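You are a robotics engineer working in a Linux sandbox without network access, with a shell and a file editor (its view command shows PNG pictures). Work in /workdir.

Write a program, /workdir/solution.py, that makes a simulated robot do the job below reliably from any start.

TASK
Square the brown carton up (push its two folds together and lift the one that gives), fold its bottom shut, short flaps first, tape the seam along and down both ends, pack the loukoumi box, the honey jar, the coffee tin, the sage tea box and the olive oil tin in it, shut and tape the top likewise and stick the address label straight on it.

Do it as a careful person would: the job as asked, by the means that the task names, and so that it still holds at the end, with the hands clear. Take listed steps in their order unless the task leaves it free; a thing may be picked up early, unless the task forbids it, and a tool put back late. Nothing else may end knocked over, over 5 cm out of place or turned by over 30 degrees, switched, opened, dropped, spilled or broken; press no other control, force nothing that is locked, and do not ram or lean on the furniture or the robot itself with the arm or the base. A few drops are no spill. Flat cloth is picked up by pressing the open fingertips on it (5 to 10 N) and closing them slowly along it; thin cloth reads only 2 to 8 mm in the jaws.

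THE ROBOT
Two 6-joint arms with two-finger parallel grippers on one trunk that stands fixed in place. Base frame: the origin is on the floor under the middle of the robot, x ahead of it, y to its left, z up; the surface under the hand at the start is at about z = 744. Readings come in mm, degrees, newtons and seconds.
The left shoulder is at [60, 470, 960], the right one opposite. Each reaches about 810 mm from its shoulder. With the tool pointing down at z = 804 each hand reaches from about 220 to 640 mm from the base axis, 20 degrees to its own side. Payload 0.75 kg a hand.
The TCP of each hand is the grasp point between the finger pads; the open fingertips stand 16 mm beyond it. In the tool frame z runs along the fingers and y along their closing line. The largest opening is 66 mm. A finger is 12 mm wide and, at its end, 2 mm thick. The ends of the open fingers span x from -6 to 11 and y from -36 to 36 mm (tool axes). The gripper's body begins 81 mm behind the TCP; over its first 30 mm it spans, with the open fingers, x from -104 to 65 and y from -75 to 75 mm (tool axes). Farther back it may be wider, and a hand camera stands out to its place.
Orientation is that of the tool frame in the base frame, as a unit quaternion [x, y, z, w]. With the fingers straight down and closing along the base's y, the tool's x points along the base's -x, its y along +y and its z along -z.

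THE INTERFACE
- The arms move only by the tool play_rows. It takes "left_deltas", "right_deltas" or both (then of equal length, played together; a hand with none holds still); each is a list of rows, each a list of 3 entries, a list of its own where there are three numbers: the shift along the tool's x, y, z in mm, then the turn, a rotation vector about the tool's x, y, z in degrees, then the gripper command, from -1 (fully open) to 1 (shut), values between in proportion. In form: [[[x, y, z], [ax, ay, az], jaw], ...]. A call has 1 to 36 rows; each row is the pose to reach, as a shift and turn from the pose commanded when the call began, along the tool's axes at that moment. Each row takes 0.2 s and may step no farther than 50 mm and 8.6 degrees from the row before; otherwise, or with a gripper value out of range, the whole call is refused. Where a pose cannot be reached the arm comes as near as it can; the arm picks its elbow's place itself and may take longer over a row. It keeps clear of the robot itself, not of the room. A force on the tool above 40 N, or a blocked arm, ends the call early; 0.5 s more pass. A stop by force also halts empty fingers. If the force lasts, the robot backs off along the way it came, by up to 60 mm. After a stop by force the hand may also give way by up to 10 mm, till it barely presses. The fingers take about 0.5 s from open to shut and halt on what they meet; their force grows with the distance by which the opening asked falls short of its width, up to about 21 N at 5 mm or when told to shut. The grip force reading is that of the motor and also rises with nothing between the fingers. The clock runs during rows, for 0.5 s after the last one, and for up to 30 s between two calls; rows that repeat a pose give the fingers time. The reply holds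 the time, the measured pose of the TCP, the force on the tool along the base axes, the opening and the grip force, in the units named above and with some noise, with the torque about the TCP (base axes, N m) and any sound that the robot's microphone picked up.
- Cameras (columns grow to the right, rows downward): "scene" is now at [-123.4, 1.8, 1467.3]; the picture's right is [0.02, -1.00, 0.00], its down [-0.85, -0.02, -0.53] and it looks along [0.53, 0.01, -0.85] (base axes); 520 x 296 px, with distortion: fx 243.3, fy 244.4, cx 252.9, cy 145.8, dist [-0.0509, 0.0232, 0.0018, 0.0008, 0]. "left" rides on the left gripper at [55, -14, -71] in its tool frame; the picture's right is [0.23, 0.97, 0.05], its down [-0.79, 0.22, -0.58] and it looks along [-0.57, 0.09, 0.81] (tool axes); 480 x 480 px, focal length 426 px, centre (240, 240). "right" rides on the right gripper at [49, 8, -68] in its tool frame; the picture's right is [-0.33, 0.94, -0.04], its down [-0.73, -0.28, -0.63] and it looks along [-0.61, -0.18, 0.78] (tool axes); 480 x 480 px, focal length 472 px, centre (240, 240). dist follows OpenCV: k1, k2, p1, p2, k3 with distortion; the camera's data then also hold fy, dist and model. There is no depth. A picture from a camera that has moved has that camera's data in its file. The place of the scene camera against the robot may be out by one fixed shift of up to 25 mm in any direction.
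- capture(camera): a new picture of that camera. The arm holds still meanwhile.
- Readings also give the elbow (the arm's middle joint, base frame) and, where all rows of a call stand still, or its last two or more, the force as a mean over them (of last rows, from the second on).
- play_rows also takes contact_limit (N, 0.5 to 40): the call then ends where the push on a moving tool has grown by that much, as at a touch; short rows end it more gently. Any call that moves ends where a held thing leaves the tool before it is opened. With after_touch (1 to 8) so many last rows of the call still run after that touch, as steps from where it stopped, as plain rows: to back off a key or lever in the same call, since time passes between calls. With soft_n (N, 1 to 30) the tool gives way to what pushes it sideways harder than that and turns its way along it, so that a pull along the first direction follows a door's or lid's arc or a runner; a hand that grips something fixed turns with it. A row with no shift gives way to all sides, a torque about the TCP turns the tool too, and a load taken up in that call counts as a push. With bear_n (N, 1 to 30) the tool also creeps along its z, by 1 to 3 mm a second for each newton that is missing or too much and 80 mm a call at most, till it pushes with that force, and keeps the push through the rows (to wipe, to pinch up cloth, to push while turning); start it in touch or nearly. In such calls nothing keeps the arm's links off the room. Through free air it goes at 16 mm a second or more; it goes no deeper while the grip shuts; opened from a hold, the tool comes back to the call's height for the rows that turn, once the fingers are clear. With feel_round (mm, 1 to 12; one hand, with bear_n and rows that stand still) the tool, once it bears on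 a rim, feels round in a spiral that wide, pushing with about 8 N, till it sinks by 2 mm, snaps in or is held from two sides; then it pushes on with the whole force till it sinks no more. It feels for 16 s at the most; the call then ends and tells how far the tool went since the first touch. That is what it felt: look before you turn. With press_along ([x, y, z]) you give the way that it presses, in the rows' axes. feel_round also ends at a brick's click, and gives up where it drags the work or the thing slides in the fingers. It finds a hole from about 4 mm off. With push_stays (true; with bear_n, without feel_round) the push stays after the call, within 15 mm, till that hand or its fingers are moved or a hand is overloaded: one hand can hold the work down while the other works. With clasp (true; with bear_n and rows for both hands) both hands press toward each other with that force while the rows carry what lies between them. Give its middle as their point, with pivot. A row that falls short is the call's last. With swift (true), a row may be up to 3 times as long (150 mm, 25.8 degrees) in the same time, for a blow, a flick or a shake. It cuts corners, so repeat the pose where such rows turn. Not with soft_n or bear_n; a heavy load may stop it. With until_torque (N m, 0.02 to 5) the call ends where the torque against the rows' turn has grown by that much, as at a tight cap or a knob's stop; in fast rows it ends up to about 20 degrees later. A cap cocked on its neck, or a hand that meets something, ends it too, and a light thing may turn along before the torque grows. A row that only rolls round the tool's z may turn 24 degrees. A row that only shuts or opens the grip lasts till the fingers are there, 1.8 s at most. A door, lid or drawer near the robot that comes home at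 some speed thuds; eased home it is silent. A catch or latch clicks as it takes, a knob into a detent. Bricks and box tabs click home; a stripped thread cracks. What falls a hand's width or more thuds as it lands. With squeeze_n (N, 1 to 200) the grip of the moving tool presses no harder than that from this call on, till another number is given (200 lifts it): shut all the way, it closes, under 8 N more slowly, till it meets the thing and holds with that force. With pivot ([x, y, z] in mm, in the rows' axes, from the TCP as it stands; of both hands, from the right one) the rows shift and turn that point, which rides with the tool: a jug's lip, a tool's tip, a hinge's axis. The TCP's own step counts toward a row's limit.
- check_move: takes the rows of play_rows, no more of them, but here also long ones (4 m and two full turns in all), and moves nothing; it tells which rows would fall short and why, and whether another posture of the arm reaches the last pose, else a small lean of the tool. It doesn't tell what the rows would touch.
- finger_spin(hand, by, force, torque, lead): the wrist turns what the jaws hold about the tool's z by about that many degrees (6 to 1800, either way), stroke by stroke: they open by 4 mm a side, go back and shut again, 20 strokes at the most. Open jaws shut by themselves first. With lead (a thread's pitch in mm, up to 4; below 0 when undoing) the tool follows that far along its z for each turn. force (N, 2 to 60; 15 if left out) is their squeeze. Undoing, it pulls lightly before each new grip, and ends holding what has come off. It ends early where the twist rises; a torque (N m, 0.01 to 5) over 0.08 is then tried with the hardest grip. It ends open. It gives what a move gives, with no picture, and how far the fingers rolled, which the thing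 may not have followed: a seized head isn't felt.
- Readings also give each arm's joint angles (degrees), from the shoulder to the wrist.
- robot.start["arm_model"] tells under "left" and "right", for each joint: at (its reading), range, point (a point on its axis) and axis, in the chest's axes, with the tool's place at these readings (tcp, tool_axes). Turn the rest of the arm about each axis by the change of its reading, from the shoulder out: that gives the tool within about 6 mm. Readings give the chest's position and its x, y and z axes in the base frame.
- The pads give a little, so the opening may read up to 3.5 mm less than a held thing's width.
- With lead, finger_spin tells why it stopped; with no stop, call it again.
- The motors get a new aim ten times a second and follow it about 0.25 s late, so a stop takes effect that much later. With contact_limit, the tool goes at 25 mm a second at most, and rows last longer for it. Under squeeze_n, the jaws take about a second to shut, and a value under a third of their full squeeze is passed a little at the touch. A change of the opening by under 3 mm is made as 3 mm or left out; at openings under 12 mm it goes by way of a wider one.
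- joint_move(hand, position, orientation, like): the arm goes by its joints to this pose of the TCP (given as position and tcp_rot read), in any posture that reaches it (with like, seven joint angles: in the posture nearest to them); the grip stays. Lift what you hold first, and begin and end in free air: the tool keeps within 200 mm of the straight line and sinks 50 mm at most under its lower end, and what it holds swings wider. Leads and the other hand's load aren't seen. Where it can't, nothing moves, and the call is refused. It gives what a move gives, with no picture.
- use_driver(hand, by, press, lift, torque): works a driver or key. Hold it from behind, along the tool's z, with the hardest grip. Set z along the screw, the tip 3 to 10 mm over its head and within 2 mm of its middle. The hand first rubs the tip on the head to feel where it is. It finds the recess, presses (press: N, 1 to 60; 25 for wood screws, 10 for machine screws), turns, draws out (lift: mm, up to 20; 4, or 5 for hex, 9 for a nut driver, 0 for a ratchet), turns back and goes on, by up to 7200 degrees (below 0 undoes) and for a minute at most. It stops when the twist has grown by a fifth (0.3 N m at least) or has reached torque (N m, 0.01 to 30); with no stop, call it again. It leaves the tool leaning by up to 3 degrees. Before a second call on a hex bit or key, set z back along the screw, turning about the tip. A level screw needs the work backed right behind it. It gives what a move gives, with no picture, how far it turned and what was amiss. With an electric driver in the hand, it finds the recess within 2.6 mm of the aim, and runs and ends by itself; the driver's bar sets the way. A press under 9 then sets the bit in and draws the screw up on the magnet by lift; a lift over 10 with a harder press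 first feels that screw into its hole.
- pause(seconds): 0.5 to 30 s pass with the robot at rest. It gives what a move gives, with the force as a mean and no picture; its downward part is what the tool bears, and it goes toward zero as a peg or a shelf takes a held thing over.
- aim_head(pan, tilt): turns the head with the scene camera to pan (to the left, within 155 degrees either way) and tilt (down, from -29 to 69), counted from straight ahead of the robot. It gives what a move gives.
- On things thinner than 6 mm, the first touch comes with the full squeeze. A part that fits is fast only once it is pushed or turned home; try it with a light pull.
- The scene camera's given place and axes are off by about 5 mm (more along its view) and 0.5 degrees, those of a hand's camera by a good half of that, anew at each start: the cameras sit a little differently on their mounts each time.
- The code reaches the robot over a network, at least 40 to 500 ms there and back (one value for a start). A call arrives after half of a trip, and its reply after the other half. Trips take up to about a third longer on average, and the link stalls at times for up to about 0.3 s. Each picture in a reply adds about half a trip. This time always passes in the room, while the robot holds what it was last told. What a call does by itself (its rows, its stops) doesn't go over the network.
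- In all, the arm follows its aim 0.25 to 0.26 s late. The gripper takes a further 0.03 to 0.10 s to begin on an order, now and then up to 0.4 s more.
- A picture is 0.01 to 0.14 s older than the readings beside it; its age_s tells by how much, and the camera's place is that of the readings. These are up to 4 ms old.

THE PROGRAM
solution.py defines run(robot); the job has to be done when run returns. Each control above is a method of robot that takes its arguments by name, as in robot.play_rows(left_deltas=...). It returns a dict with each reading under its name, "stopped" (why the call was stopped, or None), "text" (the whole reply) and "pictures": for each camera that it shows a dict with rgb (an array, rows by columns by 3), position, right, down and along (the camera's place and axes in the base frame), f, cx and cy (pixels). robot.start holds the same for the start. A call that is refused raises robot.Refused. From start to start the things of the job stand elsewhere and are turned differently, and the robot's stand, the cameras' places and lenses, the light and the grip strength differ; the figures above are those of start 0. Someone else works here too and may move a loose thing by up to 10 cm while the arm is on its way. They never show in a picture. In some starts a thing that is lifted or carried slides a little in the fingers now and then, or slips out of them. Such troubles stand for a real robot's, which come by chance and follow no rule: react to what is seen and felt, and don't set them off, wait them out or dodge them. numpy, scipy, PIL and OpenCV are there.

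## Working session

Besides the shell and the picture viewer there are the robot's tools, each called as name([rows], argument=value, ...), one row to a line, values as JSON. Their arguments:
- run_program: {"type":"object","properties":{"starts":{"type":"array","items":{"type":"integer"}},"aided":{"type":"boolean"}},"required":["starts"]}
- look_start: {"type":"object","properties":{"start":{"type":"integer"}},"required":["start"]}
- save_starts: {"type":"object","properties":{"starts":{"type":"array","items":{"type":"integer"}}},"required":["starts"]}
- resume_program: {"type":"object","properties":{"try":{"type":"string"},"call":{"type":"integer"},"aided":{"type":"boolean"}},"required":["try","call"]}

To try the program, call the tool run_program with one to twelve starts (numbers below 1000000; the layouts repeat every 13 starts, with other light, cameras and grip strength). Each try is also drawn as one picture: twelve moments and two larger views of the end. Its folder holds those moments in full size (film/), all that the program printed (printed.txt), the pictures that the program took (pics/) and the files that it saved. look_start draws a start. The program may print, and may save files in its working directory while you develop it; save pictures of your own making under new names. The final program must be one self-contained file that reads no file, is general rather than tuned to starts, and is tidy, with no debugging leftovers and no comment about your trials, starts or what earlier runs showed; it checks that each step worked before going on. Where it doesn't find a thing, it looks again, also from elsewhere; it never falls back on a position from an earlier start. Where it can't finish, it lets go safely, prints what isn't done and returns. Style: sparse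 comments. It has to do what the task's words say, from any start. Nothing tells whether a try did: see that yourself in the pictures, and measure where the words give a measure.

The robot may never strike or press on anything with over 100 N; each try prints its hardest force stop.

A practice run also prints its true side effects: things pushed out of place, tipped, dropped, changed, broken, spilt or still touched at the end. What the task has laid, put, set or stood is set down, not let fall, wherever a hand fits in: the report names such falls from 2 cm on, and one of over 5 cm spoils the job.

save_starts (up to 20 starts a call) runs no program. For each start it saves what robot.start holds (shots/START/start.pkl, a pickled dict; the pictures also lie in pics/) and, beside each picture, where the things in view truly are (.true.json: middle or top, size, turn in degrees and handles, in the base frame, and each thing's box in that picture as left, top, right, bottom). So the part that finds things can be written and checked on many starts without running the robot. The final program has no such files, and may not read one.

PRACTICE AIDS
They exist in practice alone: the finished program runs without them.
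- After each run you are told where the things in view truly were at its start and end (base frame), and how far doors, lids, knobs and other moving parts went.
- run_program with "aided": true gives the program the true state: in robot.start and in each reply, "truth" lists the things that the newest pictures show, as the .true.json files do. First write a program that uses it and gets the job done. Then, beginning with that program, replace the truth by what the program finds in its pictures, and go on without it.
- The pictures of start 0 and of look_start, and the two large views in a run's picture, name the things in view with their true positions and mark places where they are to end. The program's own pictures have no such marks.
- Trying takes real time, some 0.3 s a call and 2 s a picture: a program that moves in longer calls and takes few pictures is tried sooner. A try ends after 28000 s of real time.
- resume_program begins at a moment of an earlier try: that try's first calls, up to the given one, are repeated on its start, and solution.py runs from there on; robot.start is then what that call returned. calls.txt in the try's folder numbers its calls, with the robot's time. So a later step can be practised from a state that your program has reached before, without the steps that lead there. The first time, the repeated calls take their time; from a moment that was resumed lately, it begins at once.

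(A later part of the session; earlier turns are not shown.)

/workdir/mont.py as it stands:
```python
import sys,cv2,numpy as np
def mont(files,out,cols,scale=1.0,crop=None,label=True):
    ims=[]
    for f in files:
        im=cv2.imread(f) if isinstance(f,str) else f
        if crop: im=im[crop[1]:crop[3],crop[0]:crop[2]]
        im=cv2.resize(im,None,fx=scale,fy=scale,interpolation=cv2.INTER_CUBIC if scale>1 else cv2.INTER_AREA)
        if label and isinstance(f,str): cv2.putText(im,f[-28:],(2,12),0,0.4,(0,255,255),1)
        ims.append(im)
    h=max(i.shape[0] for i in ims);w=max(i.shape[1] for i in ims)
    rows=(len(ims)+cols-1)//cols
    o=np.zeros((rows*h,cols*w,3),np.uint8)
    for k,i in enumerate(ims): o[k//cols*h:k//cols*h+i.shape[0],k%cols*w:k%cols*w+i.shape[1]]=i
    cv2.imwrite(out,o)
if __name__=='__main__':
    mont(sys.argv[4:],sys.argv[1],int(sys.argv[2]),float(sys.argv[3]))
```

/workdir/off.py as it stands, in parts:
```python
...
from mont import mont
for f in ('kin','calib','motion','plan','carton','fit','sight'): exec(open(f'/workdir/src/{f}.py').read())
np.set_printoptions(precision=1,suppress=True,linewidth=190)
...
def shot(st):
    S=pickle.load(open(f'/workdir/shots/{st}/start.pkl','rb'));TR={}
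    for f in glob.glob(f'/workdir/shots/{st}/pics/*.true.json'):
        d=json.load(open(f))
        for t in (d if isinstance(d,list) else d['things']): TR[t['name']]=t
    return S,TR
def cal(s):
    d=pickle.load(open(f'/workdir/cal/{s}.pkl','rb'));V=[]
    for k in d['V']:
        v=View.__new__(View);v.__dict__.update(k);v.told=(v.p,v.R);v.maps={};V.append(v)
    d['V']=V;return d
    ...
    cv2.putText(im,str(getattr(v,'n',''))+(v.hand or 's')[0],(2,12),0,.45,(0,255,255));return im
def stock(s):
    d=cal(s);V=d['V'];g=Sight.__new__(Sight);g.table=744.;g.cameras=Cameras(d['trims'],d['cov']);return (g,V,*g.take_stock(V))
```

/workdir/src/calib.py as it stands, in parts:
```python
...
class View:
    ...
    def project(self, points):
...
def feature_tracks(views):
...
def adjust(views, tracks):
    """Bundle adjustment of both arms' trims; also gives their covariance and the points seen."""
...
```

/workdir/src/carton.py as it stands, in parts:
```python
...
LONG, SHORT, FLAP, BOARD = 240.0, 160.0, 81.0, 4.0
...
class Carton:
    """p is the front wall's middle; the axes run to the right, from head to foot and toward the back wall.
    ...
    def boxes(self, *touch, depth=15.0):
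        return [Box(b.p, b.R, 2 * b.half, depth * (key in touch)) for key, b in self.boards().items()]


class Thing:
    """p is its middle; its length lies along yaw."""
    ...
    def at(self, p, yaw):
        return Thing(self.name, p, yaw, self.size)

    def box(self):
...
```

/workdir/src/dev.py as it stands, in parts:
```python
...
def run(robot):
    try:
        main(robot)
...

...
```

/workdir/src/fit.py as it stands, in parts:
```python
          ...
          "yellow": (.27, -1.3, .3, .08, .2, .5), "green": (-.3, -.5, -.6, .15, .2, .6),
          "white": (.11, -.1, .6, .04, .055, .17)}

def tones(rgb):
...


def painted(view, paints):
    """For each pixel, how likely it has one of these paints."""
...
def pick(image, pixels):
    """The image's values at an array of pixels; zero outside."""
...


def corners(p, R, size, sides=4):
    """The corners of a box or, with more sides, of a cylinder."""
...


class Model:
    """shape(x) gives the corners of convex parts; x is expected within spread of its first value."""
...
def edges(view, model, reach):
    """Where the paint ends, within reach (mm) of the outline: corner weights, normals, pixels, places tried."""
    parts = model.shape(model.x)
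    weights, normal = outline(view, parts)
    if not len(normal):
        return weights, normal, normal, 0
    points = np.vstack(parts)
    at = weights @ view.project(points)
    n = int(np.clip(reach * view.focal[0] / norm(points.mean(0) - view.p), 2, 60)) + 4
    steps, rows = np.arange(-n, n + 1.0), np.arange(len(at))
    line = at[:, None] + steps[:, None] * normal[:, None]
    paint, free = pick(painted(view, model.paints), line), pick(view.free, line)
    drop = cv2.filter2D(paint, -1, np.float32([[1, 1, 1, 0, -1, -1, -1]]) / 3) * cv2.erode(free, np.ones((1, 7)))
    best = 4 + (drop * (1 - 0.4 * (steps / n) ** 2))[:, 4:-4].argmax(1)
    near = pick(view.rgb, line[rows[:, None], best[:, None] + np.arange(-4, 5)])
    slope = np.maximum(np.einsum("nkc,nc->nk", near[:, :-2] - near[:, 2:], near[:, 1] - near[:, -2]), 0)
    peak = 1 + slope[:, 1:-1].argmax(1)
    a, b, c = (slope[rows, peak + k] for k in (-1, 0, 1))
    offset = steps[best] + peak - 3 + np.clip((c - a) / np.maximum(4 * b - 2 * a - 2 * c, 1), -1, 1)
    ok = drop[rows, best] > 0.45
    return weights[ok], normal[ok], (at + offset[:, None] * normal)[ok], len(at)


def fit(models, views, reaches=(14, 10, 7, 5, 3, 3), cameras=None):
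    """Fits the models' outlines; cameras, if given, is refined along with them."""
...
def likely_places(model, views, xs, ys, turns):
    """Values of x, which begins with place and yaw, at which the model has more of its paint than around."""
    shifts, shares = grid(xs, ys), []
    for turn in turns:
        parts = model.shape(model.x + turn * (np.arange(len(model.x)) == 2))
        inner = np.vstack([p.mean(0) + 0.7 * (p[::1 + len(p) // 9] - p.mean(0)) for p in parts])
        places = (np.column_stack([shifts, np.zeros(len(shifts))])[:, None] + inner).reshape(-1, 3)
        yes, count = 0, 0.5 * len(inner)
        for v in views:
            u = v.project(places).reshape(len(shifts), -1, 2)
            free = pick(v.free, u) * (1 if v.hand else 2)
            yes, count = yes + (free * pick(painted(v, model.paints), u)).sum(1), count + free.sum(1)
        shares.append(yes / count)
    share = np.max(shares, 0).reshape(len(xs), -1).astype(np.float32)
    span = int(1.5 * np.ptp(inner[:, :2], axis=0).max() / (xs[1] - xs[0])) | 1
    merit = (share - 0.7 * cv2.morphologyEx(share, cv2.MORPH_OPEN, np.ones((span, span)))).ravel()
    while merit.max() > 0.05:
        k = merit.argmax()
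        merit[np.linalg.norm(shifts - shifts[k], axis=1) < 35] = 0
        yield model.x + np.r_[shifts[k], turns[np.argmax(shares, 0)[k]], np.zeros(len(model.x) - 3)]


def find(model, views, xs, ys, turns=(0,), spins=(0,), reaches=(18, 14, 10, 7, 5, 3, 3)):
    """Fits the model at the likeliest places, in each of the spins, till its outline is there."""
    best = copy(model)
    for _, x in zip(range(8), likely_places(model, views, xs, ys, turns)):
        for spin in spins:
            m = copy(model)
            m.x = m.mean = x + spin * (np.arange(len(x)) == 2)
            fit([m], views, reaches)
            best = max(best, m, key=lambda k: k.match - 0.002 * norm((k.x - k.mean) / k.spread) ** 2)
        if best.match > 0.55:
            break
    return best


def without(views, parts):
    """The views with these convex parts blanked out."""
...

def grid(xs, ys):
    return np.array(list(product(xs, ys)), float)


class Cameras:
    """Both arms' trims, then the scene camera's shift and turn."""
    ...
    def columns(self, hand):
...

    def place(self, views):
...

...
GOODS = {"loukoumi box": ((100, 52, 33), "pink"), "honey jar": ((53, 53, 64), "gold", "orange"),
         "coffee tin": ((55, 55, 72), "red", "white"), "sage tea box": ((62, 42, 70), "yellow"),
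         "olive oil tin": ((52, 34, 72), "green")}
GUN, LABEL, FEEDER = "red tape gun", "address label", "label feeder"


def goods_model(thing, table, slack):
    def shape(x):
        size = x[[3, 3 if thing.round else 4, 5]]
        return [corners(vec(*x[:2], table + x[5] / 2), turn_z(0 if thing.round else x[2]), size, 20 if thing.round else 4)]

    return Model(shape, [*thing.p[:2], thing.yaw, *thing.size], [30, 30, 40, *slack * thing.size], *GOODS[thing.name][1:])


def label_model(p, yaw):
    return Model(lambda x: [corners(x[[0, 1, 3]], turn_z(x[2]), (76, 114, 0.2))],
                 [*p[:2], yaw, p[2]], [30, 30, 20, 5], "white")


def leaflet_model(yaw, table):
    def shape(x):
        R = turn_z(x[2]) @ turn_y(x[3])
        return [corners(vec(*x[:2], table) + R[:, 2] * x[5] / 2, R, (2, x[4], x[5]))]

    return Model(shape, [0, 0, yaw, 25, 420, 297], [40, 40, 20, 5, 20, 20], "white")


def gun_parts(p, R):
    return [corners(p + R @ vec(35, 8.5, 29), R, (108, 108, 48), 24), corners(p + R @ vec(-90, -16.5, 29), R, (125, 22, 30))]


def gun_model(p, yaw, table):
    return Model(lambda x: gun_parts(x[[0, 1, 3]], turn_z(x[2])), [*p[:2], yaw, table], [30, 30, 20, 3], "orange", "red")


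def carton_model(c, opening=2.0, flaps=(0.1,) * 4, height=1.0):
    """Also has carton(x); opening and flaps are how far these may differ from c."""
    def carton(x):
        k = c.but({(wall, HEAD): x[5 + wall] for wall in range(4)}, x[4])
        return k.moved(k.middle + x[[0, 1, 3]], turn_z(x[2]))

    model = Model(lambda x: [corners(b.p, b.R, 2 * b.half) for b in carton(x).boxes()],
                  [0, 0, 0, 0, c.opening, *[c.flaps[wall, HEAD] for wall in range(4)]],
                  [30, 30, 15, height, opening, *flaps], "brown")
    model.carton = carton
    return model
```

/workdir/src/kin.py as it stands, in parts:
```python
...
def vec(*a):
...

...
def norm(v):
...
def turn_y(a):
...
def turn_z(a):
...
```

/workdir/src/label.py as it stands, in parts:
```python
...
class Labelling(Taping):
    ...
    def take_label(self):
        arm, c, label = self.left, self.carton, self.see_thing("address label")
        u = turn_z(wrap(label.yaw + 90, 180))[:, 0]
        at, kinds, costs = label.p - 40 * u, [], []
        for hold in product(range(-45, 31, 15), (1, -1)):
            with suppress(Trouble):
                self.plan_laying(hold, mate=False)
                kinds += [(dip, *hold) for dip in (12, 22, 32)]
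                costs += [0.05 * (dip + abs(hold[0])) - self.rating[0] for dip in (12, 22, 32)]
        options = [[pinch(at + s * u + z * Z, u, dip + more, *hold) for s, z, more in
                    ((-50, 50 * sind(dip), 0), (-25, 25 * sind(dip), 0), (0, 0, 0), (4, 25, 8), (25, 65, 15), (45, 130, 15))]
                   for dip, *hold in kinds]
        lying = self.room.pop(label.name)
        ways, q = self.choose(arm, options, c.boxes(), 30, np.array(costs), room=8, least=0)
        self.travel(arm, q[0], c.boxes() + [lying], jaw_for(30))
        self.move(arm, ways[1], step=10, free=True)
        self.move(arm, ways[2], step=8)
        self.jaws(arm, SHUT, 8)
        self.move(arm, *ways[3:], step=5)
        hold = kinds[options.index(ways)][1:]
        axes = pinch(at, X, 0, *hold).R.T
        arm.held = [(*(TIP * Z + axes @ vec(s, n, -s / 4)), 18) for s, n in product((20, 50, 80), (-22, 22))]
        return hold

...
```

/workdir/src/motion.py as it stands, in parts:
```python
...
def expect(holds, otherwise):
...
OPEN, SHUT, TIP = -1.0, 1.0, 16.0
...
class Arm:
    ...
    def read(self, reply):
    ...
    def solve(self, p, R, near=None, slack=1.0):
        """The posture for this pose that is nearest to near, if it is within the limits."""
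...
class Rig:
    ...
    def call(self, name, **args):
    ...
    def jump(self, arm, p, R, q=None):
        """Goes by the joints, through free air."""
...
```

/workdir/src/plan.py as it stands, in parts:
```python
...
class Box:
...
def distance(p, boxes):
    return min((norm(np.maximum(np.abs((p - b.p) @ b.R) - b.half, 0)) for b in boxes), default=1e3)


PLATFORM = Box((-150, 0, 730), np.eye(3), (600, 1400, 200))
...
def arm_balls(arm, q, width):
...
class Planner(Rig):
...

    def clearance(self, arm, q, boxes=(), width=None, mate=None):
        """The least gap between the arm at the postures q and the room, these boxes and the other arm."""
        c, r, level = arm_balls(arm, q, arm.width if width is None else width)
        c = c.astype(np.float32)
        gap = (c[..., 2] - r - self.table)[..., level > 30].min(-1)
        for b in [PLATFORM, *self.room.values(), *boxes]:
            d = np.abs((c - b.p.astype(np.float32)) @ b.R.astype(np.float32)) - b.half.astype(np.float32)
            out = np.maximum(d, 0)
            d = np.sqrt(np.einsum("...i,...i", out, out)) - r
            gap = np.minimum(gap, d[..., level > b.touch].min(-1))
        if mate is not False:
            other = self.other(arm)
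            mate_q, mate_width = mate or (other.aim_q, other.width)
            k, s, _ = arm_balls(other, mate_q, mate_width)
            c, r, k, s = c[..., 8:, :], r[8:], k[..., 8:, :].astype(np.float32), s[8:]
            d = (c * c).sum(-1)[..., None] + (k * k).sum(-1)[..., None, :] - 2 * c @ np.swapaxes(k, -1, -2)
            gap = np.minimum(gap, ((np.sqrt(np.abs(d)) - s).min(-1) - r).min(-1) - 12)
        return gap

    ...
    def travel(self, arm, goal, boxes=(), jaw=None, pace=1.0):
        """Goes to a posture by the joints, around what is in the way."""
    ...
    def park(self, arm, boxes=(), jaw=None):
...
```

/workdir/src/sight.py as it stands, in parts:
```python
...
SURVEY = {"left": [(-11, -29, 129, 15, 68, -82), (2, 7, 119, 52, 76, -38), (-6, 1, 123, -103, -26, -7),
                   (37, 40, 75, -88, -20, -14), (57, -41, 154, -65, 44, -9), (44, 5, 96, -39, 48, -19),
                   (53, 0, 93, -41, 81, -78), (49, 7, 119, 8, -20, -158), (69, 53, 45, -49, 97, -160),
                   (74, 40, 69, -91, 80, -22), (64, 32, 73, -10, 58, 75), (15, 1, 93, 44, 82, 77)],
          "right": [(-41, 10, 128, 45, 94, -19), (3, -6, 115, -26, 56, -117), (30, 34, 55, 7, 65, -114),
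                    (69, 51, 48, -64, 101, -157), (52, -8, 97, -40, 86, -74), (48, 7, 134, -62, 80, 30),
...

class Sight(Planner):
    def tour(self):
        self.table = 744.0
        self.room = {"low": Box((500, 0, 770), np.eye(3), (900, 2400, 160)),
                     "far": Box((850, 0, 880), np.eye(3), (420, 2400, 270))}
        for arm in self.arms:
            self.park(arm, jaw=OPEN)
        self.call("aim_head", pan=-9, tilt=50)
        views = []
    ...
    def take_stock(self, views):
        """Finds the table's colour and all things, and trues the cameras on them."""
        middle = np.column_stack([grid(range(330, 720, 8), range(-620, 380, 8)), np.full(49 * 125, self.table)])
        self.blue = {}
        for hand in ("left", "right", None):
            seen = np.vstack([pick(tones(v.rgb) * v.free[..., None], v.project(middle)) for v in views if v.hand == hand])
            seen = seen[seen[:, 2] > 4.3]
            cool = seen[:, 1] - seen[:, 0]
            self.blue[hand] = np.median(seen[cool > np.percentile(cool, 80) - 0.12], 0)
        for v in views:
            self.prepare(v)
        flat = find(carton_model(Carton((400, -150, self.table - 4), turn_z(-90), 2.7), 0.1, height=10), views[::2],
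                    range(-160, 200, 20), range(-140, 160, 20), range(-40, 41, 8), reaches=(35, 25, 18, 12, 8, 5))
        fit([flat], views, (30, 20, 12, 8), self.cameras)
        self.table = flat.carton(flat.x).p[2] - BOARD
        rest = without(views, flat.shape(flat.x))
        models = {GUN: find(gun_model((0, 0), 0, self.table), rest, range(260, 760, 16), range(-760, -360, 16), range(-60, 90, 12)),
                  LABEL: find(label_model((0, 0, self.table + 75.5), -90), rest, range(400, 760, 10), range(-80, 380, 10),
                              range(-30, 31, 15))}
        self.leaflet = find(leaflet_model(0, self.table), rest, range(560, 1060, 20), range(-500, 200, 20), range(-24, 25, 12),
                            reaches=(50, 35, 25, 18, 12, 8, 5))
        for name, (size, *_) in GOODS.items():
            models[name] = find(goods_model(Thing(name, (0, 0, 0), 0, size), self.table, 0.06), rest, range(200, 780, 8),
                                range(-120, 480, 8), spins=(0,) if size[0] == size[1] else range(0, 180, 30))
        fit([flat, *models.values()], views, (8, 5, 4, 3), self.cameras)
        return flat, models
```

View /workdir/v/a.png

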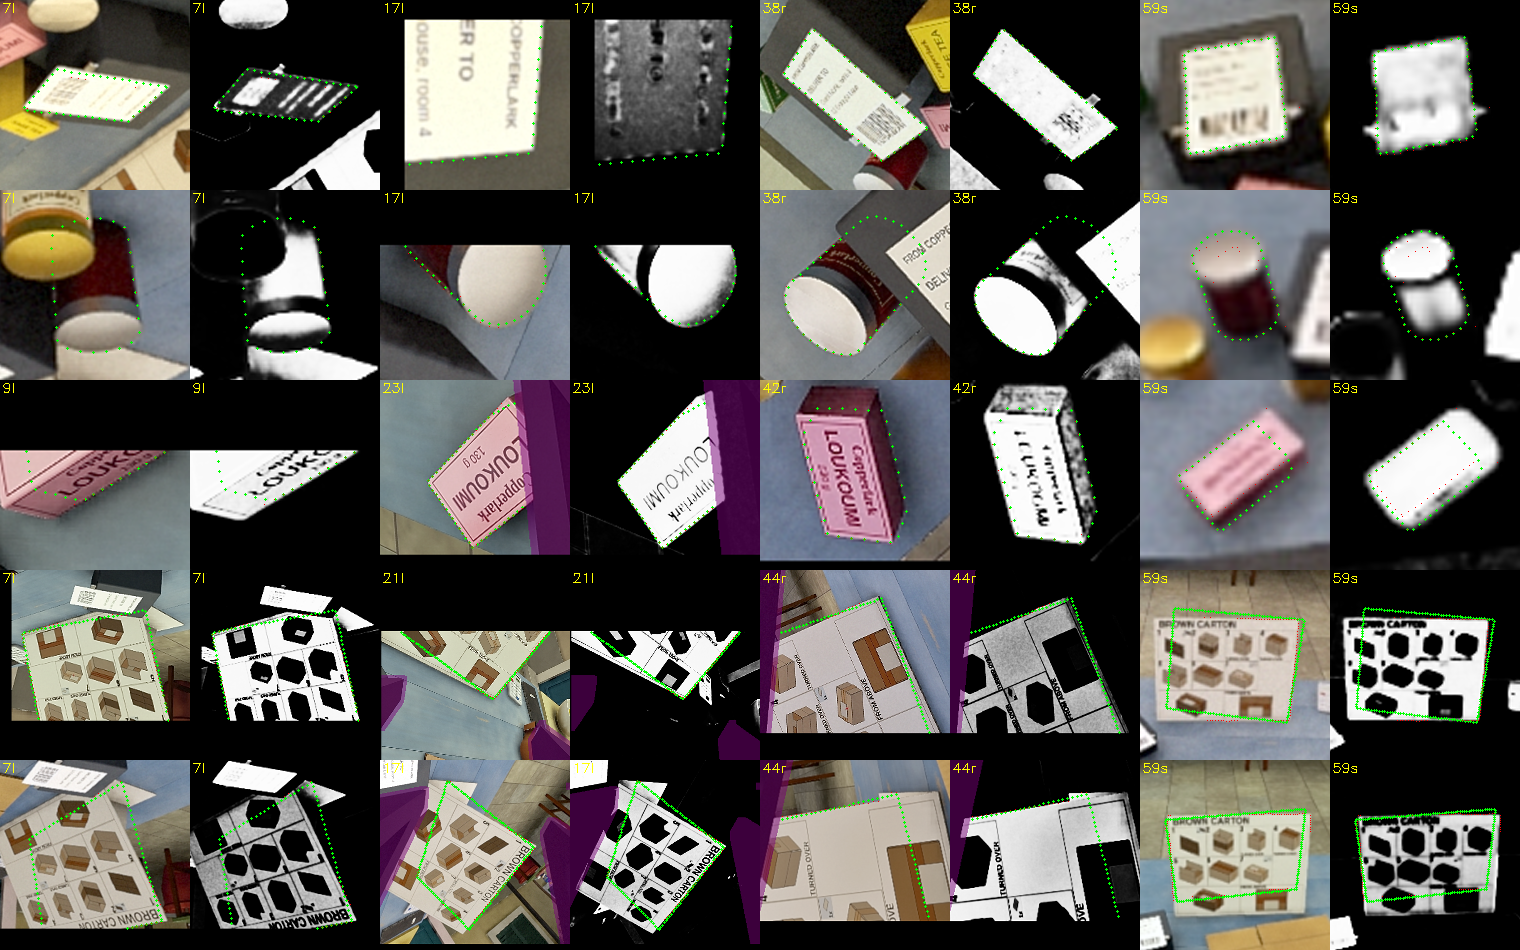

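```bash
cd /workdir && python3 - <<'E'
s=open('src/fit.py').read()
s=s.replace('''"white": (.11, -.1, .6, .04, .055, .17)}''','''"white": (.11, -.1, .6, .04, .055, .17), "glare": (.03, -.1, .68, .05, .09, .1),
          "maroon": (.65, -.05, -.9, .16, .11, .3)}''')
s=s.replace('''    best = 4 + (drop * (1 - 0.4 * (steps / n) ** 2))[:, 4:-4].argmax(1)
''','''    run = np.cumsum((paint - 0.35) * free, 1)
    beyond = (np.maximum.accumulate(run[:, ::-1], 1)[:, ::-1] - run) / n
    best = 4 + (drop * (1 - 0.4 * (steps / n) ** 2) - 2 * beyond)[:, 4:-4].argmax(1)
''')
s=s.replace("ok = drop[rows, best] > 0.45","ok = (drop - beyond)[rows, best] > 0.42")
s=s.replace('"red", "white")','"red", "maroon", "white", "glare")').replace('''[30, 30, 20, 5], "white")''','''[30, 30, 20, 5], "white", "glare")''')
a=s.index('def leaflet_model');b=s.index('def gun_parts')
s=s[:a]+'''def leaflet_model(table):
    def shape(x):
        R = turn_z(x[2]) @ turn_y(29)
        return [corners(vec(*x[:2], table) + 151 * R[:, 2], R, (2, 420, 302))]

    return Model(shape, [0, 0, 0], [40, 40, 20], "white")


'''+s[b:]
s=s.replace("reaches=(18, 14, 10, 7, 5, 3, 3)","reaches=(26, 20, 14, 10, 7, 5, 3)")
open('src/fit.py','w').write(s)
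s=open('src/sight.py').read()
s=s.replace("leaflet_model(0, self.table)","leaflet_model(self.table)").replace("reaches=(50, 35, 25, 18, 12, 8, 5)","reaches=(80, 60, 45, 30, 18, 12, 8)")
open('src/sight.py','w').write(s)
E
./par t.py | sed -E 's/\|(red|sag|oli)[^|]*( \.[0-9]+) /|\1\2/g'
```

```text
0 8s C 3 -2 3 y0 .85 |red .84|add 4 -2 y0 z2 .95 |lou 4 -1 y-1 s -1 -1 -1 .96 |hon 5 -3 s -3 -1 .75 |cof 5 -3 s -3 -1 .72 |sag .84|oli .85|L 816 -187 -5 .60
1 7s C -3 0 2 y0 .86 |red .78|add -3 1 y0 z-1 .93 |lou -3 1 y0 s -1 -1 -1 .95 |hon -2 1 s -2 -2 .75 |cof -3 1 s -3 -2 .69 |sag .86|oli .85|L 652 -59 4 .75
2 8s C 7 0 6 y0 .85 |red .80|add 7 1 y0 z3 .92 |lou 6 1 y0 s -1 0 -1 .91 |hon 7 2 s -1 -2 .68 |cof 8 1 s -2 -1 .67 |sag .68|oli .66|L 778 -96 2 .50
3 8s C -3 -5 1 y0 .88 |red .67|add 1 -6 y-1 z0 .91 |lou 0 -3 y-1 s -1 0 -2 .91 |hon 0 -4 s -1 -2 .61 |cof 3 -4 s -2 -1 .77 |sag .79|oli .83|L 737 -273 -5 .80
4 8s C 4 3 4 y1 .88 |red .86|add 2 5 y1 z2 .95 |lou 3 4 y0 s -1 0 -1 .93 |hon 3 4 s -2 -1 .68 |cof 3 5 s -2 -1 .46 |sag .78|oli .83|L 679 -179 2 .57
5 8s C 0 -3 0 y-1 .89 |red .83|add 1 -5 y-1 z-1 .93 |lou 0 -4 y-1 s -1 -1 -2 .92 |hon 0 -4 s -2 -1 .71 |cof 1 -4 s -3 0 .76 |sag .74|oli .90|L 731 -186 -13 .81
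6 9s C 9 3 2 y1 .75 |red .77|add 6 4 y0 z0 .96 |lou 6 1 y1 s -1 0 -2 .86 |hon 6 2 s -1 -2 .70 |cof 6 3 s -1 -7 .69 |sag .73|oli .94|L 690 -226 -9 .65
7 9s C 6 3 4 y0 .86 |red .87|add 2 7 y1 z3 .96 |lou 3 5 y1 s -1 -1 -1 .97 |hon 1 3 s -2 -2 .69 |cof 0 5 s -2 -2 .78 |sag .83|oli .79|L 642 -365 -12 .48
8 8s C 1 0 1 y0 .87 |red .78|add 0 0 y0 z-2 .94 |lou 0 -1 y0 s -1 -1 0 .95 |hon 0 0 s -3 -2 .69 |cof 0 -1 s -3 -2 .76 |sag .87|oli .91|L 693 -196 8 .11
9 8s C 3 2 1 y0 .80 |red .73|add 4 2 y0 z-1 .95 |lou 4 2 y-1 s -1 -1 -1 .94 |hon 5 2 s -2 -1 .68 |cof 5 2 s -2 -1 .70 |sag .84|oli .92|L 671 -255 9 .45
10 7s C 0 1 2 y0 .86 |red .71|add -2 3 y0 z-1 .86 |lou -2 1 y1 s -1 0 -1 .99 |hon -2 1 s -2 -1 .61 |cof -2 2 s -3 -1 .69 |sag .88|oli .85|L 698 -178 -3 .74
11 7s C -5 0 3 y0 .81 |red .77|add -4 0 y0 z-1 .93 |lou -4 1 y-1 s 0 0 -2 .85 |hon -4 1 s -1 -2 .80 |cof -4 1 s -3 0 .67 |sag .88|oli .89|L 785 -131 11 .71
12 8s C 4 0 2 y0 .85 |red .76|add 4 0 y0 z0 .96 |lou 4 0 y0 s -2 -1 -1 .94 |hon 4 0 s -3 -2 .66 |cof 4 1 s -3 -2 .79 |sag .83|oli .93|L 835 -98 13 .49
```

```bash
cd /workdir && ls runs | sed -n 10,24p | tr '\n' ' '; ls -la e?.py | awk '{print $5,$8,$9}' | tr '\n' ';'; ls runs/013_*; grep -l "281" e?.py; for r in 013 014 015 016 017 018 019 020; do ls runs/${r}_*/*.py 2>/dev/null; done; python3 - <<'E'
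from off import *
for s in range(13):
    TR=cal(s)['TR'];t=TR['brown carton'];a=turn_z(t['yaw'])[:,0];c=vec(*t['centre'])
    print(s,c[:2],t['yaw'],'L',(c-120*a)[:2].round(),'R',(c+280*a)[:2].round(),' '.join('%s(%.0f,%.0f)'%(k[:3],*((vec(*TR[k]['centre'])-c)@turn_z(t['yaw']))[:2]) for k in [*GOODS,GUN,FEEDER] if -260<(vec(*TR[k]['centre'])-c)@a<520))
E
```

```text
010_start0 011_start0 012_start0 013_start0 014_start0 015_start1 016_start1 017_start1 018_start1 019_start1 020_start1 021_start0 022_start0 023_start0 024_start0 175 05:54 e1.py;1532 02:58 e2.py;1030 03:23 e3.py;792 03:05 e4.py;916 03:10 e5.py;1239 03:28 e6.py;1464 03:30 e7.py;451 05:47 e8.py;1173 04:33 e9.py;calls.txt
film
film.png
log.txt
pics
printed.txt
rec.pkl
solution.py
views.pkl
e2.py
runs/013_start0/solution.py
runs/014_start0/solution.py
runs/015_start1/solution.py
runs/016_start1/solution.py
runs/017_start1/solution.py
runs/018_start1/solution.py
runs/019_start1/solution.py
runs/020_start1/solution.py
0 [ 462. -140.] -81.0 L [443. -21.] R [ 506. -417.] lou(-255,-65) oli(-248,251) red(466,84) lab(-237,87)
1 [ 457. -129.] -91.0 L [459.  -9.] R [ 452. -409.] hon(-258,-43) cof(-246,89) red(407,31)
2 [ 428. -193.] -77.0 L [401. -76.] R [ 491. -466.] sag(-197,141) red(392,122)
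3 [ 436. -185.] -73.0 L [401. -70.] R [ 518. -453.] lou(-260,-2) hon(-182,82) sag(-191,212) red(358,-120)
4 [ 390. -136.] -97.0 L [405. -17.] R [ 356. -414.] lou(-235,1) red(460,67) lab(-194,166)
5 [ 494. -184.] -95.0 L [504. -64.] R [ 470. -463.] red(385,69)
6 [ 312. -180.] -110.0 L [353. -67.] R [ 216. -443.] red(350,224)
7 [ 368. -202.] -94.0 L [376. -82.] R [ 348. -481.] lou(-190,76) red(418,9) lab(-235,204)
8 [ 445. -183.] -87.0 L [439. -63.] R [ 460. -463.] oli(-225,-13) red(443,-117)
9 [ 413. -163.] -124.0 L [480. -64.] R [ 256. -395.] lou(-185,-239) oli(-203,-148) red(330,247)
10 [ 498. -147.] -95.0 L [508. -27.] R [ 474. -426.] hon(-195,-26) red(366,108)
11 [495. -64.] -96.0 L [508.  55.] R [ 466. -342.] cof(-155,61) sag(-186,-154) oli(-207,-60) red(392,167)
12 [449. -65.] -79.0 L [426.  53.] R [ 502. -340.] lou(-255,-78) oli(-207,17) red(490,34) lab(-189,182)
```

```bash
cd /workdir && cat e2.py e3.py e4.py e5.py e6.py; cat jq.py
```

```text
def main(robot):
    g=dev_rig(robot,0);L,R=g.arms;T=g.table
    a=vec(cosd(-81),sind(-81),0);b=np.cross(Z,a);c=vec(462,-140,T)
    def P(u,v,z): return c+u*a+v*b+z*Z
    RL=frame(a*sind(35)-Z*cosd(35),y=-a)
    RR=frame(-a*sind(35)-Z*cosd(35),y=-a)
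    g.move_both({L:[Way(vec(330,300,1050),DOWN,SHUT)],R:[Way(vec(380,-400,1050),DOWN,SHUT)]})
    g.call('aim_head',pan=-8,tilt=48)
    V=-35
    RL=frame(a*sind(16)-Z*cosd(16),x=-a)
    def F(u,z,f=0): return tip_at(P(u,V,z),RR,push=-a*f)
    def G(u,z,f=0): return tip_at(P(u,V,z),RL,push=a*f)
    g.jump(R,F(300,100).p,RR)
    g.jump(L,G(-135,130).p,RL)
    g.move_both({L:[G(-135,20)],R:[F(330,40)]})
    g.move(L,G(-135,2),step=4)
    g.move(L,G(-80,2),step=6)
    g.look();g.look(L)
    t=TRUTH['brown carton left wall'];c=vec(*t['pivot']);b=-unit(vec(*t['axis'])*[1,1,0]);a=np.cross(b,Z);c=c-40*a;c[2]=T
    log(c,a)
    for h in (8,10,6):
        g.move(R,F(300,40),F(300,h),step=8)
        g.move(R,F(281,h),step=3)
        g.move_both({L:[G(-126,2,10)],R:[F(272,h,10)]},step=2);g.look()
        g.move_both({L:[G(-126,2,10)],R:[F(270,30,10)]},step=3);g.look()
        g.move_both({L:[G(-120,2,20)],R:[F(255,30,20)]},step=2);g.look();g.look(R)
        if TRUTH['brown carton left wall']['now']>5: break
        g.move_both({L:[G(-126,2,5)],R:[F(275,h,5)]},step=3)
        g.move_both({L:[G(-126,2,0)],R:[F(300,h,0)]},step=4)
    else: return
    for t in (45,65,85,100):
        g.move_both({L:[G(-126,2,5)],R:[F(120+160*cosd(t),160*sind(t)+3,5)]},step=6)
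        g.look()
def main(robot):
    g=dev_rig(robot,0,35);L,R=g.arms;T=g.table
    a=vec(cosd(-73),sind(-73),0);b=np.cross(Z,a);c=vec(448,-169,T)
    def P(u,v,z): return c+u*a+v*b+z*Z
    V=-30
    def F(t,k,jaw,f,down=0,inn=0):
        RR=frame(-a*sind(k)-Z*cosd(k),y=-a)
        p=P(120+160*cosd(t),V,4+160*sind(t));d=unit(P(-120,V,4)-p)
        return tip_at(p+inn*RR[:,2],RR,jaw,push=d*f-down*Z)
    def G(f,h,r=62):
        z=rot(Z,h)@a*cosd(8)-Z*sind(8)
        return tip_at(P(-122+r*sind(f),-46-r*cosd(f),115),frame(z,x=-Z))
    w=G(-50,15,90);g.jump(L,w.p+50*Z,w.R,min(postures('left',w.p+50*Z-L.trim[6:9],w.R),key=lambda q:abs(q[3])));g.move(L,G(-35,15))
    for f,h in ((30,15),(-20,15),(60,25),(0,25),(90,45),(110,58),(90,58),(60,50)):
        f0=np.degrees(np.arctan2((L.tip-P(-122,-46,0))@a,-(L.tip-P(-122,-46,0))@b))
        g.move(L,*[G(x,h) for x in np.linspace(f0,f,5)],step=8);g.look()
    robot.play_rows(right_deltas=[[[0,0,-4*k],[0,0,0],jaw_for(24)] for k in range(1,20)]);g.look()
    g.call('pause',seconds=10);g.look()
def main(robot):
    g=dev_rig(robot,1);L,R=g.arms;T=g.table
    g.move_both({L:[Way(vec(330,300,1050),DOWN,OPEN)],R:[Way(vec(380,-400,1050),DOWN,OPEN)]})
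    g.call('aim_head',pan=-8,tilt=48)
    u=vec(cosd(-33),sind(-33),0);v=np.cross(Z,u);c=vec(481,-536,T)
    h=c-82*u-16.5*v+27*Z
    RR=frame(u*sind(35)-Z*cosd(35),y=v)
    peek(g,L,vec(400,20,900),vec(400,-400,850))
    g.jump(R,tip_at(h+100*Z,RR).p,RR)
    g.move(R,tip_at(h,RR),step=12);g.jaws(R,SHUT,5);g.look();gun_in_hand(R)
    for z in (60,120,180,230,270):
        k=35*max(0,1-z/200)
        R.load=2+2.5*z/270
        g.move(R,tip_at(h+z*Z+z*.3*u,frame(u*sind(k)-Z*cosd(k),y=v)),step=8);g.look(L);gun_in_hand(R)
    g.look(R)
    g.move(R,tip_at(vec(450,-180,T+290),DOWN),step=12);g.look(L);gun_in_hand(R);g.look(R);g.look()
def main(robot):
    g=dev_rig(robot,1,27);L,R=g.arms;T=g.table
    u=vec(-.624,0,.782);G=np.column_stack([u,Y,np.cross(u,Y)]);rol=vec(-131.9,-33,188.3)
    R.load=3.5;R.load_at=vec(-65,16,96);R.push_at=rol
    def W(p,d,f=0,go=vec(.64,.768,0)):
        w=np.cross(-Z,-go);M=rot(w,-d)@np.column_stack([-Z,-go,w]);RR=M@G.T
        return Way(p-RR@rol,RR,push=-f*Z)
    def at(y,z): return vec(345,-390,T+26+z)+(y+380)*vec(.64,.768,0)
    g.move(R,W(at(-320,30),-30),W(at(-320,-8),-30,10),step=5);g.look(L);gun_in_hand(R)
    g.move(R,W(at(-270,-8),-30,10),step=5);g.look(L);gun_in_hand(R)
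    g.move(R,W(at(-270,0),-30),W(at(-240,30),-30),step=5);g.look(L);gun_in_hand(R)
    g.move(R,W(at(-220,0),-30),W(at(-220,-8),-30,10),step=5);g.look(L);gun_in_hand(R)
    for d in (0,20,35):
        g.move(R,W(at(-220,-3),d,5),step=10,turn=3);g.look(L);gun_in_hand(R)
    g.move(R,W(at(-220,40),35),step=5);g.look(L);g.look()
def balls_of(c,way):
    out=[]
    for b in c.boards().values():
        for i in (-1,0,1):
            for j in (-1,1): out.append((*(way.R.T@(b.p+b.R@(b.half*[i,j,0])-way.p)),2))
    return out
def main(robot):
    g=dev_rig(robot,0,54);L,R=g.arms;T=g.table
    g.room['leaflet']=Box((904,-190,880),turn_z(9),(190,420,270))
    c=see(g,Carton((469,-150,T+4),turn_z(-86),84).but({(LEFT,BOTTOM):38}))
    g.move(L,back(L.aim,60));g.park(L,c.boxes())
    p,al,way,out=c.flap(BACK,BOTTOM);a=c.R[:,0]
    opts=[[back(w,70),back(w,35),w] for s in (0,30) for h in (20,30,40,50) for y in (1,-1) for w in [tip_at(p+s*al+45*way,frame(rot(Z,h)@-way,y=y*out))]]
    g.move(R,*g.approach(R,opts,c.boxes(),OPEN),step=12);g.jaws(R,SHUT,4);c=see(g,c)
    w0=R.aim
    def W(k,m):
        M=rot(a,-k);return Way(m+M@(w0.p-c.middle),M@w0.R)
    end=vec(410,-150,T+131.5)
    g.move(R,W(0,c.middle+80*Z),step=12);R.held=balls_of(c,w0)
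    g.approach(R,[[W(90,end+40*Z)]]);see(g,c)
    g.move(R,W(90,end-1*Z),step=5);g.jaws(R,OPEN);R.held=[];c=see(g,c.moved(end,rot(a,-90)));g.move(R,back(R.aim,70))
    g.park(R,c.boxes());c=see(g,c)
    g.peek(R,c.middle+vec(-100,-150,350),c.middle,c.boxes())
    g.peek(L,c.middle+vec(-100,300,250),c.middle,c.boxes())
from off import *
np.set_printoptions(precision=2)
for r in pickle.load(open(rundir(sys.argv[1])+'/rec.pkl','rb')):
    for h in SIDE:
        if h in r and int(sys.argv[2])<=r['n']<=int(sys.argv[3]):
            d=r[h];print(r['n'],h[0],len(r['kw'].get(h+'_deltas',[])),d['true_q']-d['aim_q'],d['trail'].round().astype(int),d['q'].round().astype(int),r['r'][h+'_ft_force'])
```

```bash
cd /workdir && python3 - <<'E'
s=open('src/fit.py').read()
s=s.replace('''        inner = np.vstack([p.mean(0) + 0.7 * (p[::1 + len(p) // 9] - p.mean(0)) for p in parts])
''','''        inner = np.vstack([p.mean(0) + k * (p[::1 + len(p) // 9] - p.mean(0))
                           for p in parts for k in ((0.7,) if np.ptp(p, axis=0).max() < 350 else (0.3, 0.6, 0.8, 0.93))])
''')
s=s.replace('''GUN, LABEL, FEEDER = "red tape gun", "address label", "label feeder"''','''GUN, LABEL = "red tape gun", "address label"
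FRINGE = 1.7    # by which things are larger than their paint''')
a=s.index('def goods_model');b=s.index('def leaflet_model')
s=s[:a]+'''def gun_parts(p, R):
    return [corners(p + R @ vec(35, 8.5, 29), R, (108, 108, 48), 24), corners(p + R @ vec(-90, -16.5, 29), R, (125, 22, 30))]


def thing_model(thing, slack=0.001):
    """Also has thing(x); slack is the share by which the size may differ."""
    def moved(x):
        size = x[[3, 3 if thing.round else 4, 5]]
        if thing.name not in GOODS:
            return thing.at((*x[:2], thing.p[2] + x[5] - thing.size[2]), x[2])
        return Thing(thing.name, (*x[:2], thing.p[2] + (x[5] - thing.size[2]) / 2), 0 if thing.round else x[2], size)

    def shape(x):
        t = moved(x)
        if t.name == GUN:
            return gun_parts(t.p - 29 * Z, turn_z(t.yaw))
        return [corners(t.p, turn_z(t.yaw), t.size - FRINGE * (t.name in GOODS), 20 if t.round else 4)]

    spread = slack * (thing.size if thing.name in GOODS else np.full(3, 60))
    paints = {GUN: ("orange", "red"), LABEL: ("white", "glare")}.get(thing.name) or GOODS[thing.name][1:]
    model = Model(shape, [*thing.p[:2], thing.yaw, *thing.size], [30, 30, 30, *spread], *paints)
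    model.thing = moved
    return model


'''+s[b:]
a=s.index('def gun_parts',s.index('def leaflet_model'));b=s.index('def carton_model')
s=s[:a]+s[b:]
open('src/fit.py','w').write(s)

s=open('src/sight.py').read()
a=s.index('class Sight')
s=s[:a]+'''def clear_of_arms(view, arms):
    """The pixels that the robot and what it holds do not cover."""
    mask = np.zeros(view.free.shape, np.uint8)
    for arm in arms:
        centres, radii, _ = arm_balls(arm, arm.true_q, arm.width)
        depth = (centres - view.p) @ view.R[:, 2]
        sizes = (radii + (5 if view.hand == arm.name else 13)) * view.focal[0] / np.maximum(depth, 1)
        for u, size in zip(view.project(centres)[depth > radii + 8], sizes[depth > radii + 8]):
            cv2.circle(mask, tuple(u.round().astype(int).tolist()), int(size) + 1, 1, -1)
    if not view.hand:
        cv2.fillPoly(mask, [view.project([(x, y * side, 830) for x, side in ((155, 1), (-20, -1))
                                          for y in range(-700, 701, 100)]).round().astype(np.int32)], 1)
    return mask == 0


class Sight(Planner):
    def __init__(self, robot):
        super().__init__(robot)
        self.cameras = self.carton = self.gun = None
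        self.blue, self.things, self.clutter = {}, {}, np.zeros((0, 2))

    def look(self, arm=None):
        view = super().look(arm)
        if self.cameras:
            self.cameras.place([view])
            view.tones = tones(view.rgb) - self.blue[view.hand]
        view.free = clear_of_arms(view, self.arms)
        return view

    def tour(self):
        self.table = 744.0
        self.room = {"low": [Box((500, 0, 770), np.eye(3), (900, 2400, 160))],
                     "far": [Box((850, 0, 880), np.eye(3), (420, 2400, 270))]}
        for arm in self.arms:
            self.park(arm, jaw=OPEN)
        self.call("aim_head", pan=-9, tilt=50)
        views = []
        for arm in self.arms:
            for q in SURVEY[arm.name]:
                self.travel(arm, vec(*q))
                views.append(self.look(arm))
            self.park(arm)
        return views + [self.look()]

    def survey(self):
        views = self.tour()
        found = adjust(views[:-1], feature_tracks(views[:-1]))
        expect(found, "the hand cameras show too little to calibrate the arms")
        self.cameras = Cameras(*found[:2])
        self.take_stock(views)
        for arm in self.arms:
            arm.trim = self.cameras.x[self.cameras.columns(arm.name)]
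            self.jump(arm, arm.aim.p, arm.aim.R, arm.solve(arm.aim.p, arm.aim.R, arm.aim_q))

    def take_stock(self, views):
        """Finds the table's colour and all things, and trues the cameras on them."""
        middle = grid(range(330, 720, 8), range(-620, 380, 8), [self.table])
        for hand in ("left", "right", None):
            seen = np.vstack([pick(tones(v.rgb) * v.free[..., None], v.project(middle)) for v in views if v.hand == hand])
            seen = seen[seen[:, 2] > 4.3]
            cool = seen[:, 1] - seen[:, 0]
            self.blue[hand] = np.median(seen[cool > np.percentile(cool, 80) - 0.12], 0)
        for v in views:
            v.tones = tones(v.rgb) - self.blue[v.hand]
        flat = find(carton_model(Carton((400, -150, self.table + BOARD), turn_z(-90), 2.7), 0.1, height=10), views[::2],
                    range(-160, 200, 20), range(-140, 160, 20), range(-40, 41, 8), reaches=(35, 25, 18, 12, 8, 5))
        fit([flat], views, (30, 20, 12, 8), self.cameras)
        expect(flat.match > 0.3, "the carton is not to be seen")
        self.table = flat.carton(flat.x).p[2] - BOARD
        rest = without(views, flat.shape(flat.x))
        models = [self.search(name, rest) for name in (GUN, LABEL, *GOODS)]
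        models = [m for m in models if m.match > 0.35]
        fit([flat, *models], views, (8, 5, 4, 3), self.cameras)
        self.carton = flat.carton(flat.x)
        self.table = self.carton.p[2] - BOARD
        leaflet = find(leaflet_model(self.table), rest, range(560, 1060, 20), range(-500, 200, 20), range(-24, 25, 12),
                       reaches=(80, 60, 45, 30, 18, 12, 8))
        R = turn_z(leaflet.x[2]) @ turn_y(29)
        self.room = {"leaflet": [Box(vec(*leaflet.x[:2], self.table) + R @ vec(60, 0, 151), R, (140, 450, 320))]}
        for m in models:
            self.note(m.thing(m.x))
        self.map_table(views)
        return flat, leaflet, models

    def search(self, name, views):
        """Looks for a thing wherever such a thing may be."""
        size = {GUN: (307, 125, 58), LABEL: (76, 114, 0.2)}.get(name) or GOODS[name][0]
        size = self.things[name].size if name in self.things else size
        model = thing_model(Thing(name, (0, 0, self.table + (75.5 if name == LABEL else size[2] / 2)), 0, size),
                            0.001 if name in self.things else 0.06)
        if name == GUN:
            return find(model, views, range(230, 780, 16), range(-780, -330, 16), range(-84, 109, 12))
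        if name == LABEL:
            return find(model, views, range(350, 800, 10), range(-120, 400, 10), range(-135, -44, 15))
        return find(model, views, range(200, 800, 8), range(-260, 520, 8), spins=range(0, 180, 180 if size[0] == size[1] else 30))

    def note(self, thing):
        R = turn_z(thing.yaw)
        self.things[thing.name], self.room[thing.name] = thing, [thing.box()]
        if thing.name == GUN:
            self.room[GUN] = [Box(thing.p + R @ vec(*at, 0), R, size) for at, size in GUN_BLOCKS]
        if thing.name == LABEL:
            self.room["feeder"] = [Box(thing.p + R @ vec(0, 25.5, -38.5), R, (120, 118, 74))]
        return thing

    def map_table(self, views):
        """Notes the places at which there is no table, or something unknown on it."""
        xs, ys = range(100, 1000, 10), range(-1000, 800, 10)
        places = grid(xs, ys, [self.table])
        seen = np.array([pick(v.free, v.project(places)) * (1 if v.hand else 2) for v in views])
        blue = np.array([pick(painted(v, ("table",)), v.project(places)) for v in views])
        bare = ((seen * blue).sum(0) > 0.4 * seen.sum(0) + 0.1).reshape(len(xs), -1).astype(np.uint8)
        _, parts, stats, _ = cv2.connectedComponentsWithStats(cv2.morphologyEx(bare, cv2.MORPH_OPEN, np.ones((4, 4))))
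        large = 1 + np.flatnonzero(stats[1:, 4] > 0.25 * stats[1:, 4].max())
        top = cv2.fillConvexPoly(0 * bare, cv2.convexHull(cv2.findNonZero(np.isin(parts, large).astype(np.uint8))), 1)
        known = (distance(places, self.obstacles() + self.carton.boxes()) < 60).reshape(bare.shape)
        strange = cv2.morphologyEx(((bare == 0) & ~known).astype(np.uint8), cv2.MORPH_OPEN, np.ones((3, 3)))
        self.clutter = places[((top == 0) | (strange > 0)).ravel(), :2]

    def table_at(self, p):
        return np.linalg.norm(self.clutter - p[:2], axis=1).min() - 5

    def room_at(self, p):
        return min(self.table_at(p), distance(p, self.obstacles()))
'''
open('src/sight.py','w').write(s)
s=open('src/fit.py').read()
s=s.replace('''def grid(xs, ys):
    return np.array(list(product(xs, ys)), float)''','''def grid(*axes):
    return np.array(list(product(*axes)), float)''')
s=s.replace('FRINGE = 1.7','GUN_BLOCKS = [((35, 5), (112, 120, 58)), ((115, -40), (80, 55, 58)), ((-88, -16.5), (134, 26, 34))]\nFRINGE = 1.7')
open('src/fit.py','w').write(s)
s=open('src/plan.py').read()
s=s.replace('''    return min((norm(np.maximum(np.abs((p - b.p) @ b.R) - b.half, 0)) for b in boxes), default=1e3)''','''    return np.min([np.linalg.norm(np.maximum(np.abs((p - b.p) @ b.R) - b.half, 0), axis=-1) for b in boxes], 0)''')
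s=s.replace("[PLATFORM, *self.room.values(), *boxes]","[*self.obstacles(), *boxes]")
s=s.replace('''    def clearance(''','''    def obstacles(self):
        return sum(self.room.values(), [PLATFORM])

    def clearance(''')
open('src/plan.py','w').write(s)
for f in ('tape','label'):
    s=open(f'src/{f}.py').read().replace('+ [lying]','+ lying').replace('"red tape gun"','GUN').replace('"address label"','LABEL');open(f'src/{f}.py','w').write(s)
s=open('off.py').read()
s=s[:s.index('def stock')]+'''class NoRobot:
    class Refused(Exception): pass
    def __init__(s,st): s.start=shot(st)[0]
def stock(s,cls=None):
    d=cal(s);V=d['V'];g=(cls or Sight)(NoRobot(s));g.table=744.;g.cameras=Cameras(d['trims'],d['cov']);return (g,V,d['TR'],*g.take_stock(V))
'''
open('off.py','w').write(s)
E
cat > t.py <<'E'
from off import *
import time
for s in map(int,sys.argv[1:]):
    g,V,TR,flat,L,M=stock(s);c=g.carton;t=TR['brown carton'];f=lambda a:' '.join('%.0f'%k for k in a)
    o=f"{s} C {f(c.p-t['centre'])} T {g.table-TR['honey jar']['foot_top_z'][0]:.0f}"
    for m,(k,h) in zip(M,g.things.items()):
        t=TR[k];o+=f"|{k[:1]} {f(h.p-t['centre'])}"+(" s "+f((h.size-t['size'])[::1+h.round]) if k in GOODS else '')
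    print(o.replace('-0','0'),'|L',f(L.x),'%.2f'%L.match,flush=True)
    for a in g.arms: a.trim=g.cameras.x[g.cameras.columns(a.name)]
    pickle.dump({k:v for k,v in vars(g).items() if k!='robot'},open(f'cal/g{s}.pkl','wb'))
    im=np.full((180,360,3),255,np.uint8);P=lambda p:(int(160-p[1]/5),int(200-p[0]/5))
    for p in g.clutter: cv2.circle(im,P(p),1,(160,160,160),-1)
    for b in g.obstacles()+c.boxes(): cv2.polylines(im,[cv2.convexHull(np.int32([P(p) for p in corners(b.p,b.R,2*b.half)]))],1,(0,0,200))
    cv2.putText(im,str(s),(5,20),0,.7,(255,0,0),2);cv2.imwrite(f'v/m{s}.png',im)
E
./par t.py; python3 -c "
from off import *
mont([f'v/m{s}.png' for s in range(13)],'v/a.png',4,label=False)"
```

```text
0 C 3 -2 4 T 2|r 2 -1 2|a 4 -2 3|l 4 -1 3 s 0 1 0|h 5 -3 3 s -1 1|c 5 -3 3 s -1 0|s 5 -2 3 s 1 1 0|o 4 -3 3 s -1 -1 0 |L 817 -187 -5 0.55
1 C -3 0 3 T 1|r 0 0 1|a -3 1 -1|l -3 1 0 s 1 1 1|h -2 1 1 s 0 0|c -3 1 0 s -1 0|s -3 1 0 s 0 0 0|o -4 0 0 s 0 0 0 |L 652 -59 4 0.82
2 C 7 0 6 T 3|r 8 1 4|a 7 1 4|l 6 1 4 s 1 2 1|h 7 2 3 s 1 0|c 8 1 4 s 0 1|s 6 1 4 s 1 0 1|o 7 2 4 s -1 1 0 |L 778 -97 2 0.52
3 C -3 -5 2 T 0|a 1 -6 1|l 0 -3 1 s 1 2 0|h 0 -4 1 s 1 0|c 3 -4 1 s -1 1|s 0 -5 1 s 0 1 0|o 1 -4 1 s -1 1 -1 |L 738 -273 -5 0.67
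4 C 4 3 5 T 3|r 8 3 3|a 2 5 2|l 3 4 3 s 1 1 0|h 3 4 3 s 0 0|c 3 5 3 s 0 1|s 2 4 3 s 1 1 1|o 2 4 2 s 1 0 -1 |L 679 -179 2 0.57
5 C 0 -3 1 T -1|r 2 -3 -3|a 1 -5 -1|l 0 -4 1 s 0 1 0|h 0 -4 1 s 0 1|c 1 -4 0 s -1 1|s 1 -5 0 s 1 0 1|o 0 -4 -1 s 0 0 0 |L 732 -186 -13 0.64
6 C 9 3 3 T 1|r 13 4 2|a 6 4 2|l 6 1 1 s 1 1 -1|h 6 2 1 s 1 0|c 6 3 -1 s 0 -6|s 3 4 1 s 0 0 0|o 4 2 1 s 1 1 -2 |L 691 -226 -9 0.54
7 C 6 3 5 T 3|r 12 5 5|a 2 7 3|l 3 6 3 s 1 1 0|h 1 3 3 s 0 -1|c 0 5 3 s 0 -1|s 0 4 3 s 0 1 -1|o 1 6 4 s -1 0 0 |L 642 -365 -12 0.44
8 C 1 -1 1 T -1|r 4 2 0|a 0 0 -1|l 0 -1 0 s 1 0 1|h 0 0 -1 s -1 0|c 0 -1 0 s -1 0|s 0 -1 0 s 0 1 1|o 1 0 0 s 0 1 -1 |L 646 -181 -7 0.76
9 C 3 2 2 T 0|r 3 3 3|a 4 1 0|l 4 2 -1 s 1 0 1|h 5 2 -1 s 0 0|c 5 2 -2 s -1 0|s 5 3 -1 s 1 1 1|o 4 2 -2 s 1 0 0 |L 669 -255 8 0.56
10 C 0 1 3 T 1|r 3 1 1|a -2 3 1|l -2 1 2 s 1 2 0|h -2 1 2 s 0 0|c -2 2 2 s -1 1|s -3 1 2 s 1 1 0|o -3 2 1 s 0 0 -1 |L 698 -178 -3 0.70
11 C -5 0 3 T 1|r -5 0 3|a -4 0 0|l -4 1 0 s 2 2 0|h -4 1 1 s 0 0|c -4 1 1 s -1 2|s -4 1 1 s 1 0 1|o -4 1 0 s 0 0 -1 |L 784 -131 11 0.75
12 C 4 0 3 T 1|r 7 1 -2|a 4 0 0|l 4 0 1 s 0 1 0|h 4 0 1 s -1 0|c 4 1 1 s -1 0|s 4 0 2 s 0 1 0|o 4 0 1 s 0 0 0 |L 835 -98 13 0.46
```

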